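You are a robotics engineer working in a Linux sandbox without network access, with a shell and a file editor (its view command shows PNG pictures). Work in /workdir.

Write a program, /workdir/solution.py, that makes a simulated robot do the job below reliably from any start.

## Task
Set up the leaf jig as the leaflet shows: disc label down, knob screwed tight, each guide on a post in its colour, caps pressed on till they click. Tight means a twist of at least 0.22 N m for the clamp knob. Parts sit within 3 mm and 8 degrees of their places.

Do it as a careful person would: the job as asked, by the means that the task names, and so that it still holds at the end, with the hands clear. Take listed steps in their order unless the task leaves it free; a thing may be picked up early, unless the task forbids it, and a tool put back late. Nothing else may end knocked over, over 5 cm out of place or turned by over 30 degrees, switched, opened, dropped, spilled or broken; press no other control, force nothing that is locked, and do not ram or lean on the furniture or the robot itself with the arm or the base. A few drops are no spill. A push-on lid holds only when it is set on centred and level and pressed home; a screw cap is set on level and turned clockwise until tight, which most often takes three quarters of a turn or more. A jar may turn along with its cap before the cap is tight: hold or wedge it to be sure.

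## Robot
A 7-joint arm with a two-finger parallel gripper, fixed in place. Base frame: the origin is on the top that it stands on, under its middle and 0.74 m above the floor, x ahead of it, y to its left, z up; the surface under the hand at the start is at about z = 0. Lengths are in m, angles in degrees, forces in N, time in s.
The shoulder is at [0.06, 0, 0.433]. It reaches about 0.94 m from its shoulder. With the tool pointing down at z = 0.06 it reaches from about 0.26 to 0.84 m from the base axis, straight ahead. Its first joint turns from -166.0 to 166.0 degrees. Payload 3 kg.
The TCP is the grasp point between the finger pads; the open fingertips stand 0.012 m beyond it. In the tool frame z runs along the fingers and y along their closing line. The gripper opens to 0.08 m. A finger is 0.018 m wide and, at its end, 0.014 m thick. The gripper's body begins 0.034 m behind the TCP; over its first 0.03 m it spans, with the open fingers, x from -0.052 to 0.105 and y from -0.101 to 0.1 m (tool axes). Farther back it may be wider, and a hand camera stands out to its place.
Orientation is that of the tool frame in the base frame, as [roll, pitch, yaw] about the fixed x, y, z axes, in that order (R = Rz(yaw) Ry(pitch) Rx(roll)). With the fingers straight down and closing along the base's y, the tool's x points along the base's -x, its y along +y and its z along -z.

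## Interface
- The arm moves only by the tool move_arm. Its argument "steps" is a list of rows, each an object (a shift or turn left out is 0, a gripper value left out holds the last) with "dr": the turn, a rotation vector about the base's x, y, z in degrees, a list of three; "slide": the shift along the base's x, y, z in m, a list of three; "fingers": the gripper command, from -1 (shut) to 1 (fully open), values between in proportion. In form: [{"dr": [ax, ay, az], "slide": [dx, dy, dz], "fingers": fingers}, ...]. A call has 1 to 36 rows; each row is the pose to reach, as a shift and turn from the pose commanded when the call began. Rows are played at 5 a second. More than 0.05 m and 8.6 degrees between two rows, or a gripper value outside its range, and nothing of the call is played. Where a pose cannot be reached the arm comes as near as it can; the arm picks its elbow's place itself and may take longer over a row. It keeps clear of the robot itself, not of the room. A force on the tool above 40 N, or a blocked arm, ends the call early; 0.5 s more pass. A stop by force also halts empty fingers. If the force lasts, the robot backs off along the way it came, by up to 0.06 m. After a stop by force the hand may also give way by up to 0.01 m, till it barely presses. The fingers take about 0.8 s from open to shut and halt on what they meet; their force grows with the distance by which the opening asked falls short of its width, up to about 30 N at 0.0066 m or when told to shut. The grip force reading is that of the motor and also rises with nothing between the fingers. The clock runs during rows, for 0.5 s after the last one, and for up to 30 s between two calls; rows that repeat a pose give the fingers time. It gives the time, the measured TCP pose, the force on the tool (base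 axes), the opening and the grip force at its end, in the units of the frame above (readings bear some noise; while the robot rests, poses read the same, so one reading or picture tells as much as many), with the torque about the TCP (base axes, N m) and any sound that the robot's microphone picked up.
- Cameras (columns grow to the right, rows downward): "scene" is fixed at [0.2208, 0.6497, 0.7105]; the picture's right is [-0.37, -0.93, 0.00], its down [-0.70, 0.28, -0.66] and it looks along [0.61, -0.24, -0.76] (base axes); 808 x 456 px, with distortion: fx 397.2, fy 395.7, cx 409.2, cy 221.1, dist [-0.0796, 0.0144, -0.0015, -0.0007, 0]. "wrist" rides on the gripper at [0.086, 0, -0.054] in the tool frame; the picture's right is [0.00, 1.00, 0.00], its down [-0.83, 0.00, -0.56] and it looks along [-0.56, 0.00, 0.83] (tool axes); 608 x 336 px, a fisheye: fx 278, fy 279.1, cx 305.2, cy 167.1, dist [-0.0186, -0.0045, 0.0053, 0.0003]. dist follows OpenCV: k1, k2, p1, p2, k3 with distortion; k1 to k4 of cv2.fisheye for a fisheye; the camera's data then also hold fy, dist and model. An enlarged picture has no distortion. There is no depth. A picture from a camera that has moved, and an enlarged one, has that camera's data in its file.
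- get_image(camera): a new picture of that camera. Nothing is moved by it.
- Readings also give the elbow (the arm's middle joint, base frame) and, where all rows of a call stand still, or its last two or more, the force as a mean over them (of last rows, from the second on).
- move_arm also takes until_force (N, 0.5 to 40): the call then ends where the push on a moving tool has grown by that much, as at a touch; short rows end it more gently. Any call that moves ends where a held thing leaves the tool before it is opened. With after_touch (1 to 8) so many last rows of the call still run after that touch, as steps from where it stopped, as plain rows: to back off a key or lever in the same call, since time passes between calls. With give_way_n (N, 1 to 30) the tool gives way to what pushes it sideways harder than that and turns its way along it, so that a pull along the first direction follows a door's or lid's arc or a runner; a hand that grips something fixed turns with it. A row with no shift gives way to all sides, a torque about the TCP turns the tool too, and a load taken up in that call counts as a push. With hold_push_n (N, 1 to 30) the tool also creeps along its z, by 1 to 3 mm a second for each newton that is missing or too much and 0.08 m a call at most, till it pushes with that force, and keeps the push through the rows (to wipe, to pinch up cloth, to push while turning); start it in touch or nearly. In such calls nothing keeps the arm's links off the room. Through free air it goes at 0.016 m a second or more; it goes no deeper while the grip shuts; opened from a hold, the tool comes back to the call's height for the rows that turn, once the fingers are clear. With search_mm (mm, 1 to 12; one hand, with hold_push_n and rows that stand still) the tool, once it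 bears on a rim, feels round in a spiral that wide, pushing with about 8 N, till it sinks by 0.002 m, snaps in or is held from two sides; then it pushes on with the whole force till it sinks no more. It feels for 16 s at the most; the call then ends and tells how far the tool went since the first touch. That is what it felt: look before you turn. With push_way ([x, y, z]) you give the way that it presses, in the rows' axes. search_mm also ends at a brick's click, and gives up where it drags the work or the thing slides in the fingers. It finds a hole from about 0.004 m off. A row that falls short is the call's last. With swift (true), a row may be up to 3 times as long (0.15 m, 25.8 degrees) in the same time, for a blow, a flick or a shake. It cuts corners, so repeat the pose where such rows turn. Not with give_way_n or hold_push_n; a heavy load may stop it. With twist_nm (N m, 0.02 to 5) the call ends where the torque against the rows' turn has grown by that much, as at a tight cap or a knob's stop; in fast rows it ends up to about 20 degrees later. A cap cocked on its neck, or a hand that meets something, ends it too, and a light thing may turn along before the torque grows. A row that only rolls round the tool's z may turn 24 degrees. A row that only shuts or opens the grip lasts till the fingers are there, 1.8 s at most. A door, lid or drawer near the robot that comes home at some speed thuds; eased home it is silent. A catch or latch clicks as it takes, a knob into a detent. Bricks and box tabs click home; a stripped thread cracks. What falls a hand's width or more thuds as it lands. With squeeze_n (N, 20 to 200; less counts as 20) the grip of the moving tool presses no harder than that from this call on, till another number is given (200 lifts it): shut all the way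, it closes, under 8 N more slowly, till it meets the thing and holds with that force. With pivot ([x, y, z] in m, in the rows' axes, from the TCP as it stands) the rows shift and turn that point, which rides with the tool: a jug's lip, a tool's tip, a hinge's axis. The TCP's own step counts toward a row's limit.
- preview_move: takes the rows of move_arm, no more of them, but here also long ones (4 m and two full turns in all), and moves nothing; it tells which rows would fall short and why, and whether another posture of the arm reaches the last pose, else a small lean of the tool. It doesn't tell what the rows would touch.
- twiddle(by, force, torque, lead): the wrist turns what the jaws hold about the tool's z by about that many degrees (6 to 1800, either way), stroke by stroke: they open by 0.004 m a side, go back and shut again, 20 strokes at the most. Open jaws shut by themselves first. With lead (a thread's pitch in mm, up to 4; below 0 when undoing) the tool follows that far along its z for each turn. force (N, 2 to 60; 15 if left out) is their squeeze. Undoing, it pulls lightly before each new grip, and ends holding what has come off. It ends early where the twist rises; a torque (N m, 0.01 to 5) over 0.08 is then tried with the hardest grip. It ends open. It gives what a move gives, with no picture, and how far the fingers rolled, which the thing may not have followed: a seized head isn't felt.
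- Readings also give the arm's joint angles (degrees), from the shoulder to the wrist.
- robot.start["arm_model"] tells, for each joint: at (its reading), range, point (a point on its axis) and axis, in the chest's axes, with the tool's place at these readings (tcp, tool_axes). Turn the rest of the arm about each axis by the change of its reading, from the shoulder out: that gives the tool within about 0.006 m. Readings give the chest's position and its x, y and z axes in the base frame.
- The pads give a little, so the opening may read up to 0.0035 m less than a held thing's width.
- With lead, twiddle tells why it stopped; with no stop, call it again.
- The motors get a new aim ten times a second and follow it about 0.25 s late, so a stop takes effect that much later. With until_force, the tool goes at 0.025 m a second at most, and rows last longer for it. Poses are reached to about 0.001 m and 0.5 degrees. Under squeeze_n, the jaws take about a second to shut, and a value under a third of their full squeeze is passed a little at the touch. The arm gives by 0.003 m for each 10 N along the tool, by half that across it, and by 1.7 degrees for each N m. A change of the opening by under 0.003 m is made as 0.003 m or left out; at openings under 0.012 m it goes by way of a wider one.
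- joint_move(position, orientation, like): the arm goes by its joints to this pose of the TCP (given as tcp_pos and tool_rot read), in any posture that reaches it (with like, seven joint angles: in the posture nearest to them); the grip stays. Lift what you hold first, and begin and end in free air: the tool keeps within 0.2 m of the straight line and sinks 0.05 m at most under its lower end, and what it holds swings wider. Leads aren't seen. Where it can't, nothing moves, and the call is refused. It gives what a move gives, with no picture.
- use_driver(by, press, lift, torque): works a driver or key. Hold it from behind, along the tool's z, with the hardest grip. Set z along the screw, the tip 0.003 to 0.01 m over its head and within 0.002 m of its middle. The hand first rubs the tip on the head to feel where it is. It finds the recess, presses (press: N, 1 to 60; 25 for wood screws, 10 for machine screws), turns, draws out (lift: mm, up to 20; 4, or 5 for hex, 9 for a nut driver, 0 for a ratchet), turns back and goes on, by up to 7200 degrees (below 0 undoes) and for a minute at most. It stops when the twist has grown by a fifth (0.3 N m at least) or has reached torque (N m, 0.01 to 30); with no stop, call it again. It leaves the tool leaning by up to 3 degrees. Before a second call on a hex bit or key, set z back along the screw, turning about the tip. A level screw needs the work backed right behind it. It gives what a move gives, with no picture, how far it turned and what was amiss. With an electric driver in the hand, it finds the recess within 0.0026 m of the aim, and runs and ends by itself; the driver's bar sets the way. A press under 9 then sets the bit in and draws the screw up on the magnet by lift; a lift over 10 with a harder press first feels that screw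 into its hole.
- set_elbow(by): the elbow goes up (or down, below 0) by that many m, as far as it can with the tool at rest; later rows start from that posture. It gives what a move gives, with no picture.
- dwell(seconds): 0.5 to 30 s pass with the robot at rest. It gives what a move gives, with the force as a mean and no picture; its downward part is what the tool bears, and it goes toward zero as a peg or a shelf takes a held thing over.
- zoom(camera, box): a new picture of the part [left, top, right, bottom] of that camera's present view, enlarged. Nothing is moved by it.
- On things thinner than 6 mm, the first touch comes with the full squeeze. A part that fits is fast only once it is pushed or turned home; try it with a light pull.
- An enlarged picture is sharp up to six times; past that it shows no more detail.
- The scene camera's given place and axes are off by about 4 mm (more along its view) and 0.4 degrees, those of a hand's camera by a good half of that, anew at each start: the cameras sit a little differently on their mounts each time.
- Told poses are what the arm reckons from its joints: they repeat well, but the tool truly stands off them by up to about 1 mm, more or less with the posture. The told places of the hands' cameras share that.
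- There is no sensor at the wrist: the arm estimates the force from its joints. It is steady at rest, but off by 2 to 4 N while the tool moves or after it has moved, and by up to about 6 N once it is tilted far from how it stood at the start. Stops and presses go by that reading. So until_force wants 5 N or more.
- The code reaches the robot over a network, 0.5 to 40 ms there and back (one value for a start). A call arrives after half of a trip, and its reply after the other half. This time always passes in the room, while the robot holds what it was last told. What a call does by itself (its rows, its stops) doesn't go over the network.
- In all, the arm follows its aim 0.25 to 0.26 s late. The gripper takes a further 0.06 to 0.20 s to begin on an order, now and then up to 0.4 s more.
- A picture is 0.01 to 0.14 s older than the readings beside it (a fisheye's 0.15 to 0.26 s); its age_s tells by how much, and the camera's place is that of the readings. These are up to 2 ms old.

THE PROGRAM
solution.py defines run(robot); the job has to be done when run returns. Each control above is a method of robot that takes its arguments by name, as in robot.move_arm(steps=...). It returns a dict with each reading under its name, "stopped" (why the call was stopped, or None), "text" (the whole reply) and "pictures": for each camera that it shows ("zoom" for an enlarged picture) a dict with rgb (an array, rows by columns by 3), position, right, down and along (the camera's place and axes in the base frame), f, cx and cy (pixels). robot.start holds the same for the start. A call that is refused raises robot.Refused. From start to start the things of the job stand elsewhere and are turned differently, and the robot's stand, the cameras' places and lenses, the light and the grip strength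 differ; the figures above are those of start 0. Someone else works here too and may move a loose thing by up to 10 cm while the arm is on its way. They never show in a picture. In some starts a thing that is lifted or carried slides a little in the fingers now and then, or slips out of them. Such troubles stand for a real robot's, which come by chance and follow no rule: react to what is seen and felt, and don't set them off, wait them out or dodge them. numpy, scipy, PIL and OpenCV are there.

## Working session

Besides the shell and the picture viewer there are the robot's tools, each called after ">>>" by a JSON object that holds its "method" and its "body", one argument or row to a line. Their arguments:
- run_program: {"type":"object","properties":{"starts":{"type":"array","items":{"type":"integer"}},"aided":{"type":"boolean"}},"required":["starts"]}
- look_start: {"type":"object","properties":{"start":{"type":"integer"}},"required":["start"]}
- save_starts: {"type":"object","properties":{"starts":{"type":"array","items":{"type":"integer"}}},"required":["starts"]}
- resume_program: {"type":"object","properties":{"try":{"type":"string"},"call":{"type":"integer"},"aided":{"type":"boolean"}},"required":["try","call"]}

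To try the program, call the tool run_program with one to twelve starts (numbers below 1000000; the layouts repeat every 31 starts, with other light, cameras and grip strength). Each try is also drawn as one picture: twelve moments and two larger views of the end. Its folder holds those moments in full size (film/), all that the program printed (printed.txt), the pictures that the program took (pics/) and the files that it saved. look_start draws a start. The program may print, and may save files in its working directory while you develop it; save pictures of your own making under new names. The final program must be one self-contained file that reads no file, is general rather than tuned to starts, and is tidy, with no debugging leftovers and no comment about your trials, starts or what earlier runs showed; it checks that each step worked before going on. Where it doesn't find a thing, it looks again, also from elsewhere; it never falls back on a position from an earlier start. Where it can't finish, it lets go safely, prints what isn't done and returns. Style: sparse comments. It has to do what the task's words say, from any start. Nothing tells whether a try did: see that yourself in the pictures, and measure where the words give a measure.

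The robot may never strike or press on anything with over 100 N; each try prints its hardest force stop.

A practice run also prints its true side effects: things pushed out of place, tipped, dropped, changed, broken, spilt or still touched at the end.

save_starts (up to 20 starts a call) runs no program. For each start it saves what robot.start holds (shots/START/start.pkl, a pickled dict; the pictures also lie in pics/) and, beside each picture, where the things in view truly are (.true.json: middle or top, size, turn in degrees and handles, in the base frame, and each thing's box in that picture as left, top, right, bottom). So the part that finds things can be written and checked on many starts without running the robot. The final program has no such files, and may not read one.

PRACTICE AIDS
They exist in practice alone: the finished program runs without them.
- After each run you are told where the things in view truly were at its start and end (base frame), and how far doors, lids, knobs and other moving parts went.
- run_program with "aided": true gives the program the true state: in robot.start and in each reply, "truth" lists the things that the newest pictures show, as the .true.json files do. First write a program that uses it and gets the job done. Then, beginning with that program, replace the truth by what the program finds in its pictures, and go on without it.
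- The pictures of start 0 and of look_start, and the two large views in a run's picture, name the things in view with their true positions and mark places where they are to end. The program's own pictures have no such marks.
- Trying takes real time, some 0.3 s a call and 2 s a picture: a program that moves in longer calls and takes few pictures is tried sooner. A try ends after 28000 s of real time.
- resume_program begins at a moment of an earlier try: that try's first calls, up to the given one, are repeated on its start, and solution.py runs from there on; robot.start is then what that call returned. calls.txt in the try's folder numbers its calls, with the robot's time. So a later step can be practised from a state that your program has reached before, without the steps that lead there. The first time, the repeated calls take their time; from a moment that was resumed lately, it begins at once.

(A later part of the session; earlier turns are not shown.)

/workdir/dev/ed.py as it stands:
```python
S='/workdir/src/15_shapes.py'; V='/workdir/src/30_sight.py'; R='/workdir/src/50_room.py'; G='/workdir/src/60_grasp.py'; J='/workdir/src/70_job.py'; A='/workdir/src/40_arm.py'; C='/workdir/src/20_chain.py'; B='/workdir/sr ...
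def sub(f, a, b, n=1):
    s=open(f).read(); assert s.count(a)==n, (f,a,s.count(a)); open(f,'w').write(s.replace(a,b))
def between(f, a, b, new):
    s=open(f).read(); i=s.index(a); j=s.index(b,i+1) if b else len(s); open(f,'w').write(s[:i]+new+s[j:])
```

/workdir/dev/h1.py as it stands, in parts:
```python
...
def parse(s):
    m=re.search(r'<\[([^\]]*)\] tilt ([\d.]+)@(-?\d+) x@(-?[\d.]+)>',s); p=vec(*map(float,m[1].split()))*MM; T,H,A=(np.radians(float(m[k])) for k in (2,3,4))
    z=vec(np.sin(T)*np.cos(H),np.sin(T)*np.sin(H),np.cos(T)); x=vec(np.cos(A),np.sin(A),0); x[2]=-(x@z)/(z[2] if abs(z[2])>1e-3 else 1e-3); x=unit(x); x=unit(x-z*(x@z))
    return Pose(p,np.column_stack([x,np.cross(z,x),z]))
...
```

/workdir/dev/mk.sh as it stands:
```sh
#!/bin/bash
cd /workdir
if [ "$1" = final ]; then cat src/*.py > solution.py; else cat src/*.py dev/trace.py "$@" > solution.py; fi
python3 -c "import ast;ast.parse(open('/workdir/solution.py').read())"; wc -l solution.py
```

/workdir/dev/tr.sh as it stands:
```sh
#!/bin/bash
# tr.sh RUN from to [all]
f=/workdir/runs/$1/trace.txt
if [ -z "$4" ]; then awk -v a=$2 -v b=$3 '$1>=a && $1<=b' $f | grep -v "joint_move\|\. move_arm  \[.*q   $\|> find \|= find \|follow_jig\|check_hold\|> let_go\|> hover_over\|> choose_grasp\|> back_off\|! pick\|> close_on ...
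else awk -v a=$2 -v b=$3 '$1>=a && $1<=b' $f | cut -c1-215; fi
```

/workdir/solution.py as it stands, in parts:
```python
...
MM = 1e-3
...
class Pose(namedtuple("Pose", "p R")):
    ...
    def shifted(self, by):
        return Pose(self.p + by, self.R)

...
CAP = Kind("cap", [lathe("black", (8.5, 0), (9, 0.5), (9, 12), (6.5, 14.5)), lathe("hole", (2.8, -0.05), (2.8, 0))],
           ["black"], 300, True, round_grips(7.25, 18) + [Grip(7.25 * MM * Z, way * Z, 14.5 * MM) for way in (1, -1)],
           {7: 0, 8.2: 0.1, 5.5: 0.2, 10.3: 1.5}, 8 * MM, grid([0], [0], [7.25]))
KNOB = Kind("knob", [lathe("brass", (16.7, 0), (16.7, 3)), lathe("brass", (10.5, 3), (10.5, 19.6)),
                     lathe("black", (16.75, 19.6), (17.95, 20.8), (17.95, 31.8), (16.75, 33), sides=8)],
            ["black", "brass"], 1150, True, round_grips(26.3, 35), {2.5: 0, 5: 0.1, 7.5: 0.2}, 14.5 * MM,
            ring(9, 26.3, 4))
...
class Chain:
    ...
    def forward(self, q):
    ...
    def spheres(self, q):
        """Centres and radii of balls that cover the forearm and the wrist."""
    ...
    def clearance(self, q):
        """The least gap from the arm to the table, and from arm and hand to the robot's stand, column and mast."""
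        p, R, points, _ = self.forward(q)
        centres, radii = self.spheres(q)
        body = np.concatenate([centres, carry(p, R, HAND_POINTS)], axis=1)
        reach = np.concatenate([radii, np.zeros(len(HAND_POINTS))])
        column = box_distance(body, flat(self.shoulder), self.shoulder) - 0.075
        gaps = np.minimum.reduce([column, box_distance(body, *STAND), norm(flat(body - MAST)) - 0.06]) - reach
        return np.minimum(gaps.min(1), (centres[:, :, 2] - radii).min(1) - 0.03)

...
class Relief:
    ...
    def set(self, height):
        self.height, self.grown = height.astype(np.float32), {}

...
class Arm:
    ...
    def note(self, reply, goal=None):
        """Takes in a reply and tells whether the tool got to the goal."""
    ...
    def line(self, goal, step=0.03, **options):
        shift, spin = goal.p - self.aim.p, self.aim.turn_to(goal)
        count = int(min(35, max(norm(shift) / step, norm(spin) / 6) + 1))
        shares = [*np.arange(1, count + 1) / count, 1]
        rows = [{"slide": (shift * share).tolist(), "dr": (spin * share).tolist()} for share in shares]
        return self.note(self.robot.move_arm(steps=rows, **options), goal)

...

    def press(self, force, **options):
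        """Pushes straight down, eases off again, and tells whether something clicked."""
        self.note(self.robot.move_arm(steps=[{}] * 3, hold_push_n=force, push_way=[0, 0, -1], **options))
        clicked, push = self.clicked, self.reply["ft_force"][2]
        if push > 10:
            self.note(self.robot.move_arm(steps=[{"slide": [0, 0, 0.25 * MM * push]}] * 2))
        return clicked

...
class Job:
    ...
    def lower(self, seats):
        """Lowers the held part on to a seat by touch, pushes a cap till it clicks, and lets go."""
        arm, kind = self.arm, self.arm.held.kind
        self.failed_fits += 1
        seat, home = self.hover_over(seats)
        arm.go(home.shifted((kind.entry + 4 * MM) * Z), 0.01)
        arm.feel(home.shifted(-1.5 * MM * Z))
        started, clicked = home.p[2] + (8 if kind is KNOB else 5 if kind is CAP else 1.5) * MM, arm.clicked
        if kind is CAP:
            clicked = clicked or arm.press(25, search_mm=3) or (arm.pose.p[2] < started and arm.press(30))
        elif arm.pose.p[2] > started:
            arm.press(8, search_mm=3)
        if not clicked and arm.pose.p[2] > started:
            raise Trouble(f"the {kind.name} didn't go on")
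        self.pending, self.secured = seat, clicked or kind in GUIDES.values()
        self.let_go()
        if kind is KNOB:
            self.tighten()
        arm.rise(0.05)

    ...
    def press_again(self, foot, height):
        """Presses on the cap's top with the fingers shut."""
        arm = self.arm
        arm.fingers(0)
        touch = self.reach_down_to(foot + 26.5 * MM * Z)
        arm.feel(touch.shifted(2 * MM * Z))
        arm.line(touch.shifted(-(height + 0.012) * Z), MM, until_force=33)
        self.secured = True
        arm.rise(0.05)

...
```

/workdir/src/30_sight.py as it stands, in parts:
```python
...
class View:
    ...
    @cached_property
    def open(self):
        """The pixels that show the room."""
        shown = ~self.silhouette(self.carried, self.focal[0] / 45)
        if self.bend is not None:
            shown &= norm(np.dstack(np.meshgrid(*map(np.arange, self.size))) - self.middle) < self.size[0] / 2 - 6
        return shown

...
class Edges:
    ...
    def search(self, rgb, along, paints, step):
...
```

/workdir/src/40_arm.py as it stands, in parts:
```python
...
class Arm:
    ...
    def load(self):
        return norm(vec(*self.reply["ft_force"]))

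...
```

```bash
cd /workdir/dev; for r in 144 150; do n=$(grep -m1 "no room to set" ../runs/039_start$r/trace.txt | awk '{print $1}'); ./tr.sh 039_start$r $((n-22)) $((n+14)) | cut -c1-190; echo; done
```

```text
 574   = examine [[V,V,V],[ 69.7 499.4  17. ]] 1.0s
 574      fit Fit(<[ 72.7 505.9   8.4] tilt 89.9@-119 x@150.6> s=1.00 sup=512) moved [-0.1 -0.4 -0.5] [2.2 4.2 0.4]
 574      fit Fit(<[ 65.9 494.1   7.8] tilt 88.0@60 x@152.2> s=0.74 sup=209) moved [-0.2 -0.5 -0.7] [-0.7 -5.5 -0.7]
 574      fit Fit(<[ 70.3 501.3   1.8] tilt 14.7@-119 x@-29.9> s=0.71 sup=158) moved [ 1.4  2.  -0.9] [12.5 -7.8  6.6]
 574      fit Fit(<[ 68.7 498.5  14.1] tilt 165.5@61 x@118.2> s=0.61 sup=50) moved [-0.9 -2.  -0.8] [12.9 -6.6 -4.7]
 574      fit Fit(<[ 69.7 500.6   1.8] tilt 5.9@-118 x@-47.9> s=0.50 sup=-46) moved [ 1.9  3.  -1.4] [ 25.6 -18.7 -11.5]
 574      fit Fit(<[ 70.2 501.5  14.8] tilt 168.1@-118 x@126.3> s=0.39 sup=-196) moved [-0.4 -0.6  0.3] [10.5 -5.8  3.7]
 574      fit Fit(<[ 71.3 497.1  13.8] tilt 144.7@127 x@52.3> s=0.32 sup=-292) moved [-0.5  0.5 -1.2] [-3.5 -5.1 10.1]
 574      fit Fit(<[ 65.6 504.    4.6] tilt 51.1@-49 x@35.8> s=0.42 sup=-146) moved [-1.6  0.3 -0.5] [13.9 -2.8 16.6]
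 574      fit Fit(<[ 65.9 494.1   7.7] tilt 87.8@61 x@150.7> s=0.73 sup=210) moved [ 0.4  0.8 -0.8] [7.6 8.8 0.2]
 574   = recognise <[ 72.7 505.9   8.4] tilt 89.9@-119 x@150.6> 1.1s
 574     truth black post cap [ 0.1 -0.4 -0.6] 90
 574  > plan cap <[ 72.7 505.9   8.4] tilt 89.9@-119 x@150.6> [V,V,V]
 574   = plan_grasps [172] 0.9s
 574  = plan [Grasp(<[ 67.6 496.8  16. ] tilt 157.5@61 x@-119.4> open 32 inhand <[-6.7  0.  11. ] tilt 112.6@-0 x@-90.0> cost 6.16),[110.  44. -12. 138.  20. -20.  23.]] 1.0s
 578    fit Fit(<[ 73.7 506.6   8.5] tilt 90.0@-120 x@150.5> s=0.96 sup=139) moved [1.  0.7 0. ] [ 0.1 -0.  -0.1]
 581   . move_arm {'until_force': 7} [ 68.9 497.6  16. ] F [ 0.  -0.1  2. ] w 0.0309 0.0 q   
 585     fit Fit(<[ 73.8 507.   52.2] tilt 81.3@-119 x@-28.6> s=0.86 sup=62) moved [ 0.2  0.3 -0.7] [-7.5  3.8  0.7]
 585    held <[-6.7 -0.  11.7] tilt 121.0@-1 x@-90.8>
 585 > set_down
 585 ! set_down Trouble('there is no room to set the cap down')
 587 > set_down
 590  . move_arm {'until_force': 12} [ -5.4 414.6  85.2] F [ 0.  -1.9  0.7] w 0.017 33.6 q   
 594  . move_arm {'until_force': 7} [ -4.7 415.   15. ] F [ 0.  -2.7  3.1] w 0.017 33.4 q   
 596 > pick cap
 596   = best_lead [ -5. 415.  17.] 0.0s
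 596   > examine cap [ -5. 415.  17.]

 562   = examine [[V,V,V],[ 75. 495.  17.]] 1.0s
 562      fit Fit(<[ 70.1 500.6  10.8] tilt 101.6@-41 x@70.3> s=0.40 sup=-173) moved [0.4 0.3 1.2] [23.9 -4.5 -5.5]
 562      fit Fit(<[ 80.1 491.4   8.1] tilt 80.2@138 x@50.6> s=0.48 sup=-88) moved [-0.2 -0.7 -1. ] [ 7.5  6.4 -4. ]
 562      fit Fit(<[ 75.2 496.6   2.3] tilt 8.7@-118 x@129.4> s=0.55 sup=-14) moved [-0.5 -0.6 -0.9] [ 7.4 -4.5  6.6]
 562      fit Fit(<[ 74.5 495.1  14.6] tilt 175.3@76 x@150.2> s=0.47 sup=-114) moved [-1.3 -1.9 -0.9] [ 4.5 -1.3  3.6]
 562      fit Fit(<[ 78.3 501.5   8.9] tilt 91.7@-121 x@149.3> s=1.00 sup=543) moved [ 0.  -0.1 -0.8] [ 4.   3.3 -0.6]
 562      fit Fit(<[ 71.5 490.    8.2] tilt 88.8@60 x@-31.4> s=0.79 sup=259) moved [0.2 0.2 0.3] [2.5 1.9 0. ]
 562      fit Fit(<[ 77.  498.9   4. ] tilt 27.8@-122 x@124.6> s=0.65 sup=100) moved [ 0.1 -0.6 -0. ] [-6.3  2.4 -0.9]
 562      fit Fit(<[ 77.8 500.5  12.9] tilt 126.6@-120 x@147.9> s=0.50 sup=-56) moved [ 0.1  1.9 -1.8] [-24.5   2.2   5.5]
 562      fit Fit(<[ 76.  494.5  14.4] tilt 162.4@130 x@92.3> s=0.38 sup=-200) moved [-0.2 -0.4 -1.4] [ 4.3 -0.6  0.6]
 562      fit Fit(<[ 71.5 490.    8. ] tilt 88.0@59 x@149.2> s=0.77 sup=260) moved [ 0.5  1.  -0.4] [-0.  -0.6 -0. ]
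 562   = recognise <[ 78.3 501.5   8.9] tilt 91.7@-121 x@149.3> 1.2s
 562     truth black post cap [-0.4  0.3 -0.3] 90
 562  > plan cap <[ 78.3 501.5   8.9] tilt 91.7@-121 x@149.3> [V,V,V]
 562   = plan_grasps [175] 0.9s
 562  = plan [Grasp(<[ 73.  492.6  16.2] tilt 157.5@59 x@-120.5> open 32 inhand <[-6.8  0.  10.8] tilt 110.8@0 x@-90.0> cost 6.33),[110.  44. -12. 139.  20. -20.  23.]] 0.9s
 567    fit Fit(<[ 78.3 501.8   8.9] tilt 91.8@-121 x@149.3> s=0.92 sup=137) moved [-0.   0.3 -0. ] [ 0. -0.  0.]
 570   . move_arm {'until_force': 7} [ 73.2 492.9  15.8] F [-2.1 -0.2 -1.3] w 0.0308 0.0 q   
 574     fit Fit(<[ 79.2 503.3  52.1] tilt 82.6@-120 x@-30.2> s=0.73 sup=26) moved [ 0.9  1.7 -1.5] [-8.   4.6  0.2]
 574    held <[-8.   0.1 12.9] tilt 120.0@-0 x@-90.3>
 574 > set_down
 574 ! set_down Trouble('there is no room to set the cap down')
 576 > set_down
 579  . move_arm {'until_force': 12} [ -0.2 410.1  86.8] F [-1.4  1.3  1.7] w 0.0172 23.2 q   
 583  . move_arm {'until_force': 7} [ -0.1 410.1  16.3] F [-2.8  1.   1.3] w 0.0172 22.8 q   
 585 > pick cap
 585   = best_lead [  0. 410.  17.] 0.0s
 585   > examine cap [  0. 410.  17.]
```

```bash
cd /workdir/dev; ./tr.sh 039_start152 430 470 all | grep -v "joint_move" | cut -c1-250 | head -60; grep -n "limit" ../runs/039_start148/trace.txt | cut -c1-250;  python - <<'E'
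import pickle
rec=pickle.load(open('/workdir/runs/039_start148/replies.pkl','rb'))
for n,r in enumerate(rec):
    if n and not isinstance(r[2],str) and ('limit' in str(r[2].get('stopped')) or 'limit' in r[2]['text']): print(n,r[0],{k:v for k,v in r[1].items() if k!='steps'},r[2]['text'][:400])
E
```

```text
 430   . move_arm  [ 337.6 -135.6   99.6] F [ 1.3  0.9 -2.1] w 0.0174 24.2 q   
 433   . move_arm {'until_force': 12} [521.9 218.7  98.9] F [ 0.4 -0.9 -1.4] w 0.0174 23.8 q   
 435   > check_hold V
 435      fit Fit(<[520.9 222.2  84.5] tilt 0.2@176 x@-90.1> s=1.00 sup=103) moved [ 0.  -0.1 -0.1] [-0.1 -0.1  1. ]
 435   = check_hold 0.0001 0.0s
 435     held <[ 3.5  0.2 14.4] tilt 179.2@-19 x@-162.4>
 435      fit Fit(<[520.2 144.7   0.2] tilt 0.0@-136 x@89.1> s=0.94 sup=88) moved [0.4 0.1 0. ] [ 0.   0.  -0.1]
 435   = follow_jig 0.0005 0.0s
 435  = hover_over [cap on red post 1,<[522.4 218.3  65.8] tilt 179.2@125 x@106.6>] 0.2s
 436  . move_arm  [522.7 218.1  78.2] F [0.1 0.1 0. ] w 0.0174 23.9 q   
 437  . move_arm {'until_force': 7} [522.2 218.1  67. ] F [ 0.1 -1.9  0.6] w 0.0174 23.6 q  stopped in row 5: the force on the tool changed by as much as was asked; the commanded pose now lies on the ro 
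 438  . move_arm {'hold_push_n': 25, 'search_mm': 3} [522.3 218.1  66.4] F [-2.2 -2.9  6.2] w 0.0174 23.9 q  stopped in row 3: it sank and bears again, or is held from two sides; the commanded pose is now the measur
 439  . move_arm {'hold_push_n': 30} [522.3 217.9  63.7] F [ 1.  -0.7 -0.4] w 0.0174 24.5 q  stopped in row 3: the force on the tool passed its limit at 63 N (the readings are from after the stop); the c 
 439  > let_go
 440   . move_arm  [522.5 218.4  63.2] F [1.6 1.3 0.3] w 0.0314 0.0 q   
 441  . move_arm  [522.5 218.7 113.3] F [ 0.4 -1.6 -1.6] w 0.0314 0.2 q   
 441 > finish
 441  > height_over cap on red post 1
 448      fit Fit(<[520.2 144.4   0.2] tilt 0.0@-140 x@89.1> s=0.98 sup=205) moved [ 0.1 -0.3  0. ] [ 0.  -0.   0.1]
 448   = follow_jig 0.0003 0.1s
 448     fit Fit(<[521.5 221.5  52.1] tilt 0.7@143 x@-91.4> s=0.93 sup=283) moved [ 0.1 -0.   0.7] [-0.4 -0.5 -0.5]
 448     fit Fit(<[521.5 221.5  52.3] tilt 0.6@145 x@-90.9> s=0.93 sup=283) moved [ 0.1 -0.  -4.2] [-0.3 -0.5 -0. ]
 448  = height_over 0.0007 0.3s
 448  > press_again [521.4 221.5  52.1] 0.0007
 449   . move_arm  [525.1 164.9 206.8] F [-0.2 -2.7 -1.6] w 0.0 16.5 q   
 449   > reach_down_to [521.4 221.5  78.6]
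 450   = reach_down_to <[521.4 221.5  78.6] tilt 180.0@-170 x@-80.0> 0.0s
 451   . move_arm {'until_force': 7} [521.4 221.2  80.4] F [ 0.3 -1.8 -0.9] w 0.0 16.5 q   
 452   . move_arm {'until_force': 33} [522.  221.8  78.2] F [-0.1 -2.3  0.6] w 0.0 16.6 q  stopped in row 16: the force on the tool changed by as much as was asked; the commanded pose now lies on the r {'heard': 'sn
 453   . move_arm  [521.3 222.  127.7] F [-1.1 -1.3  0.2] w 0.0 16.7 q   
 453 > finish
 453  > height_over cap on red post 1
 460      fit Fit(<[520.1 144.4   0.2] tilt 0.0@-142 x@89.1> s=0.91 sup=196) moved [-0.1  0.   0. ] [ 0. -0. -0.]
 460   = follow_jig 0.0001 0.1s
 460     fit Fit(<[521.3 221.6  51.2] tilt 0.7@24 x@-88.7> s=0.87 sup=260) moved [-0.   0.  -0.2] [-0.3  0.6  2.2]
 460     fit Fit(<[521.3 221.6  51.4] tilt 0.9@22 x@-84.7> s=0.86 sup=255) moved [-0.   0.  -5.1] [-0.3  0.8  6.2]
 460  = height_over -0.0002 0.3s
 460 > pick cap
 460  > find cap
 460   = best_lead [474.1 -17.   17. ] 0.0s
 460   > examine cap [474.1 -17.   17. ]
228: 206    . twiddle {'by': 720, 'lead': 1, 'torque': 0.3} [265.  467.3  70.5] F [-2.5 -6.   2.9] w 0.034 22.8 q  the force on the tool passed its limit at 44 N (the readings are from after the stop); the commanded pose is n {'fingers rolled': 676.0
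206 twiddle {'by': 720, 'lead': 1, 'torque': 0.3} t: 407.9
tcp_pos: [0.265, 0.4673, 0.0705]
tool_rot: [179.9, -0.4, -146.2]
ft_force: [-2.5, -6.0, 2.9]
wrist_torque: [0.06, 0.17, 0.13]
width: 0.034
gripper_force: 22.8
joint angles: [63.5, 37.4, 2.0, 129.7, -4.4, 13.2, 35.6]
elbow: [0.172, 0.2321, 0.634]
chest position: [-0.0, 0.0, 0.433]
chest axes: [[1.0, 0.0, 0.0], [0.0, 1.0, 0.0001], [0.0, -0.0001, 1.0]]
stops so far: 1, the hardest at 44 N
st
```

```bash
cd /workdir/runs; grep -H "passed its limit" 02[0-9]_*/trace.txt 03*/trace.txt | sed 's/\/trace.txt//; s/(the readings.*//; s/the force on the tool passed its limit//' | cut -c1-170
```

```text
020_start103: 290   . twiddle {'by': 720, 'lead': 1, 'torque': 0.3} [266.  468.4  71.3] F [ 1.9 -3.9  3.4] w 0.0344 19.9 q   at 40 N 
020_start110: 523  . move_arm {'until_force': 7} [595.3 145.3  73.7] F [2.9 1.6 0.7] w 0.0167 38.9 q  stopped in row 3:  at 40 N 
036_start129: 367  . move_arm {'until_force': 7} [428.7  85.8  51.8] F [ 0.3 -0.4 -2. ] w 0.0214 30.9 q  stopped in row 8:  at 40 N 
039_start148: 206    . twiddle {'by': 720, 'lead': 1, 'torque': 0.3} [265.  467.3  70.5] F [-2.5 -6.   2.9] w 0.034 22.8 q   at 44 N 
039_start152: 439  . move_arm {'hold_push_n': 30} [522.3 217.9  63.7] F [ 1.  -0.7 -0.4] w 0.0174 24.5 q  stopped in row 3:  at 63 N 
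```

```bash
cd /workdir/dev; cat > q.py <<'E'
import glob,re,os
from collections import Counter
tot=Counter(); 
for d in sorted(glob.glob('/workdir/runs/028_*')+glob.glob('/workdir/runs/03[689]_*')):
    L=open(d+'/trace.txt').read().split('\n'); held=None; n=0; out=[]
    for i,l in enumerate(L):
        if '> close_on' in l: kind=re.search(r'close_on (.*?) Grasp',l)[1]; inh=re.search(r'inhand <\[([^\]]*)\] tilt (\d+)',l); n+=1; start=int(l[:4])
        if '. move_arm' in l or '. joint_move' in l:
            if 'held thing left' in l: out.append(f"{kind[:4]}[{' '.join(inh[1].split())}]t{inh[2]} +{int(l[:4])-start} z{re.search(r'\[\s*\S+\s+\S+\s+([\d.]+)',l)[1]} g{g}")
            g=re.search(r' w \S+ (\S+)',l)[1]
    if out: print(os.path.basename(d),n,'; '.join(out))
E
python q.py
```

```text
028_start114 18 blue[3.5 0. 16.8]t180 +5 z63.6 g27.8; cap[-1.6 -0. 2.4]t37 +5 z60.9 g27.7; cap[0. 0. 14.3]t180 +9 z99.9 g27.9
028_start119 13 blue[-0. 0. 14.3]t180 +9 z118.9 g36.5
036_start124 17 cap[-4.7 0. 14.2]t170 +4 z61.1 g36.8
036_start133 11 red [-0. -0. 14.3]t180 +9 z120.1 g24.5
038_start137 15 blue[0. -0. 14.3]t180 +8 z120. g33.5
038_start138 17 red [0. 0. 14.3]t180 +5 z59.6 g24.2; cap[-0.2 0. 1.9]t30 +14 z34.5 g23.5
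038_start140 14 knob[-22.7 0. -5.7]t59 +8 z176.9 g31.3; blue[0.9 0. 15.]t172 +12 z111.7 g32.2
039_start138 20 knob[0. 0. 28.8]t180 +5 z86.7 g23.9; red [0. 0. 14.3]t180 +5 z71. g23.5; red [0. -0. 14.3]t180 +9 z119.5 g24.4; cap[-6.6 0. 11.1]t114 +9 z150.8 g24.1
039_start146 12 red [0. 0. 14.3]t180 +9 z116.7 g30.2; blue[0. 0. 14.3]t180 +5 z61.5 g30.2
039_start147 12 blue[0. 0. 14.3]t180 +9 z115.1 g21.0
039_start149 16 blue[0. 0. 14.3]t180 +8 z119.4 g43.9; blue[0. 0. 14.3]t180 +5 z68. g43.8; blue[0. -0. 14.3]t180 +5 z68.3 g44.3; cap[-3.4 -0. 9.1]t106 +9 z102.7 g43.8; cap[-6.6 0. 11.2]t114 +9 z93.7 g43.9
039_start153 13 knob[-0. 0. 28.8]t180 +5 z75.7 g19.7
```

```bash
cd /workdir/dev; cat > q.py <<'E'
import glob,re,os,pickle
for d in sorted(glob.glob('/workdir/runs/0[1-3]*_*')):
    if not os.path.exists(d+'/replies.pkl'): continue
    try: rec=pickle.load(open(d+'/replies.pkl','rb'))
    except Exception: continue
    for n,r in enumerate(rec):
        if n and len(r)==3 and not isinstance(r[2],str) and r[1].get('until_force',0)>=30:
            print(os.path.basename(d),n,r[1]['until_force'],r[2].get('heard'),rec[n-1][2]['tcp_pos'][2],r[2]['tcp_pos'][2],r[2]['ft_force'],(r[2]['stopped'] or '')[:60])
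E
python q.py; grep -h "search_mm': 3" ../runs/03[689]_*/trace.txt | grep "hold_push_n': 25" | sed 's/.* q  //; s/the commanded.*//; s/{.the tool went.*//' | sort | uniq -c;  grep -h "search_mm': 3" ../runs/03[689]_*/trace.txt | grep "hold_push_n': 25" | grep -v snap | cut -c1-150
```

```text
028_start112 469 33 snap 0.0809 0.0782 [0.6, -0.4, 1.7] stopped in row 16: the force on the tool changed by as much 
039_start152 452 33 snap 0.0804 0.0782 [-0.1, -2.3, 0.6] stopped in row 16: the force on the tool changed by as much 
039_start152 605 33 snap 0.0804 0.0784 [0.0, -1.7, 0.3] stopped in row 16: the force on the tool changed by as much 
039_start153 666 33 snap 0.0797 0.0778 [-0.3, -1.0, 1.2] stopped in row 15: the force on the tool changed by as much 
      1  
    132 stopped in row 3: it sank and bears again, or is held from two sides; 
 683  . move_arm {'hold_push_n': 25, 'search_mm': 3} [568.6 147.3  62.6] F [-2.6 -0.1 -0.2] w 0.017 23.7 q  stopped in row 3: it sank and bears again,
1962  . move_arm {'hold_push_n': 25, 'search_mm': 3} [572.6 149.   66.5] F [ 0.2 -0.3  1.8] w 0.0168 23.9 q  stopped in row 3: it sank and bears again
 658  . move_arm {'hold_push_n': 25, 'search_mm': 3} [319.8 319.8  66.7] F [-0.5 -0.5  0.3] w 0.017 32.2 q  stopped in row 3: it sank and bears again,
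 566  . move_arm {'hold_push_n': 25, 'search_mm': 3} [324.3 314.   75.3] F [-2.5  0.2  8.7] w 0.0167 33.1 q   {'the tool went since the first touch': 
 557  . move_arm {'hold_push_n': 25, 'search_mm': 3} [518.1  66.4  66.4] F [-4.  -1.7  4.2] w 0.0167 30.5 q  stopped in row 3: it sank and bears again
 438  . move_arm {'hold_push_n': 25, 'search_mm': 3} [522.3 218.1  66.4] F [-2.2 -2.9  6.2] w 0.0174 23.9 q  stopped in row 3: it sank and bears again
 498  . move_arm {'hold_push_n': 25, 'search_mm': 3} [442.8 145.2  66.1] F [ 0.3 -0.4 -0.3] w 0.017 24.1 q  stopped in row 3: it sank and bears again,
 589  . move_arm {'hold_push_n': 25, 'search_mm': 3} [519.2  66.5  66.6] F [-0.5 -2.6  1. ] w 0.0174 24.4 q  stopped in row 3: it sank and bears again
 650  . move_arm {'hold_push_n': 25, 'search_mm': 3} [260.3 520.   62.7] F [-0.1 -2.5  4.5] w 0.0175 19.7 q  stopped in row 3: it sank and bears again
```

```bash
cd /workdir/dev; cat > e.py <<'E'
exec(open('ed.py').read())
sub(J,'''        started, clicked = home.p[2] + (8 if kind is KNOB else 5 if kind is CAP else 1.5) * MM, arm.clicked
        if kind is CAP:
            clicked = clicked or arm.press(25, search_mm=3) or (arm.pose.p[2] < started and arm.press(30))
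        elif arm.pose.p[2] > started:
            arm.press(8, search_mm=3)
''','''        started, clicked = home.p[2] + (8 if kind is KNOB else 5 if kind is CAP else 1.5) * MM, arm.clicked
        if kind is CAP:
            clicked = clicked or arm.press(25)
        elif arm.pose.p[2] > started:
            arm.press(8)
''')
sub(A,'''    def press(self, force, **options):
        """Pushes straight down, eases off again, and tells whether something clicked."""
        self.note(self.robot.move_arm(steps=[{}] * 3, hold_push_n=force, push_way=[0, 0, -1], **options))
''','''    def press(self, force):
        """Feels for a hole, pushes straight down, eases off again, and tells whether something clicked."""
        self.note(self.robot.move_arm(steps=[{}] * 3, hold_push_n=force, push_way=[0, 0, -1], search_mm=3))
''')
sub(J,'''        """Presses on the cap's top with the fingers shut."""''','''        """Presses on the cap's top with the fingers shut, and once more as hard as the arm may if it doesn't click."""''')
sub(J,'''        arm.line(touch.shifted(-(height + 0.012) * Z), MM, until_force=33)
        self.secured = True
''','''        for force in (33, 40):
            arm.line(touch.shifted(-(height + 0.015) * Z), MM, until_force=force)
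            if arm.clicked:
                break
        self.secured = True
''')
E
python e.py; cd ..; dev/mk.sh final; awk 'length>120{print FILENAME": "FNR}' solution.py; python - <<'E'
import ast,re
src=open('/workdir/solution.py').read(); t=ast.parse(src)
names=[]
for n in ast.walk(t):
    if isinstance(n,(ast.FunctionDef,ast.ClassDef)): names.append(n.name)
    if isinstance(n,ast.Name) and isinstance(n.ctx,ast.Store): names.append(n.id)
    if isinstance(n,ast.Attribute) and isinstance(n.ctx,ast.Store): names.append(n.attr)
    if isinstance(n,(ast.Import,ast.ImportFrom)): names+=[a.asname or a.name for a in n.names]
print([x for x in set(names) if len(re.findall(r'\b'+x+r'\b',src))<2])
# unused locals / args
for f in ast.walk(t):
    if isinstance(f,ast.FunctionDef):
        st={n.id for n in ast.walk(f) if isinstance(n,ast.Name) and isinstance(n.ctx,ast.Store)}|{a.arg for a in f.args.args}
        ld={n.id for n in ast.walk(f) if isinstance(n,ast.Name) and isinstance(n.ctx,ast.Load)}
        if st-ld-{'_','self'}: print(f.name,st-ld-{'_','self'})
print(len(src.split('\n')), [l for l in src.split('\n') if '#' in l and not l.startswith('# ---')], re.findall(r'truth|open\(|pickle|DEV',src))
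E
```

```text
1874 solution.py
['__matmul__']
clearance {'points'}
1875 ['# The middle of what the pads take, the line on which they close, and the width.', '    # ------------------------------------------------------------ taking parts', '    # ------------------------------------------------------------ seating parts', '    # ------------------------------------------------------------ the disc'] ['open(']
```

```bash
cd /workdir/dev; sed -i 's/def open(self)/def unhidden(self)/; s/self\.open\b/self.unhidden/g' ../src/30_sight.py; sed -i 's/view\.open\b/view.unhidden/' ../src/70_job.py; sed -i 's/v\.open\b/v.unhidden/g' replay.py; cat > e.py <<'E'
exec(open('ed.py').read())
sub(C,'''        p, R, points, _ = self.forward(q)
        centres, radii = self.spheres(q)
''','''        p, R = self.forward(q)[:2]
        centres, radii = self.spheres(q)
''')
E
python e.py; cd ..; grep -n "\.open\b" src/*.py; dev/mk.sh final; python -c "
import importlib.util
s=importlib.util.spec_from_file_location('s','solution.py'); m=importlib.util.module_from_spec(s); s.loader.exec_module(m); print(m.run)"; cp solution.py dev/final_v1.py
```

```text
1874 solution.py
<function run at 0x7fef373a0860>
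```

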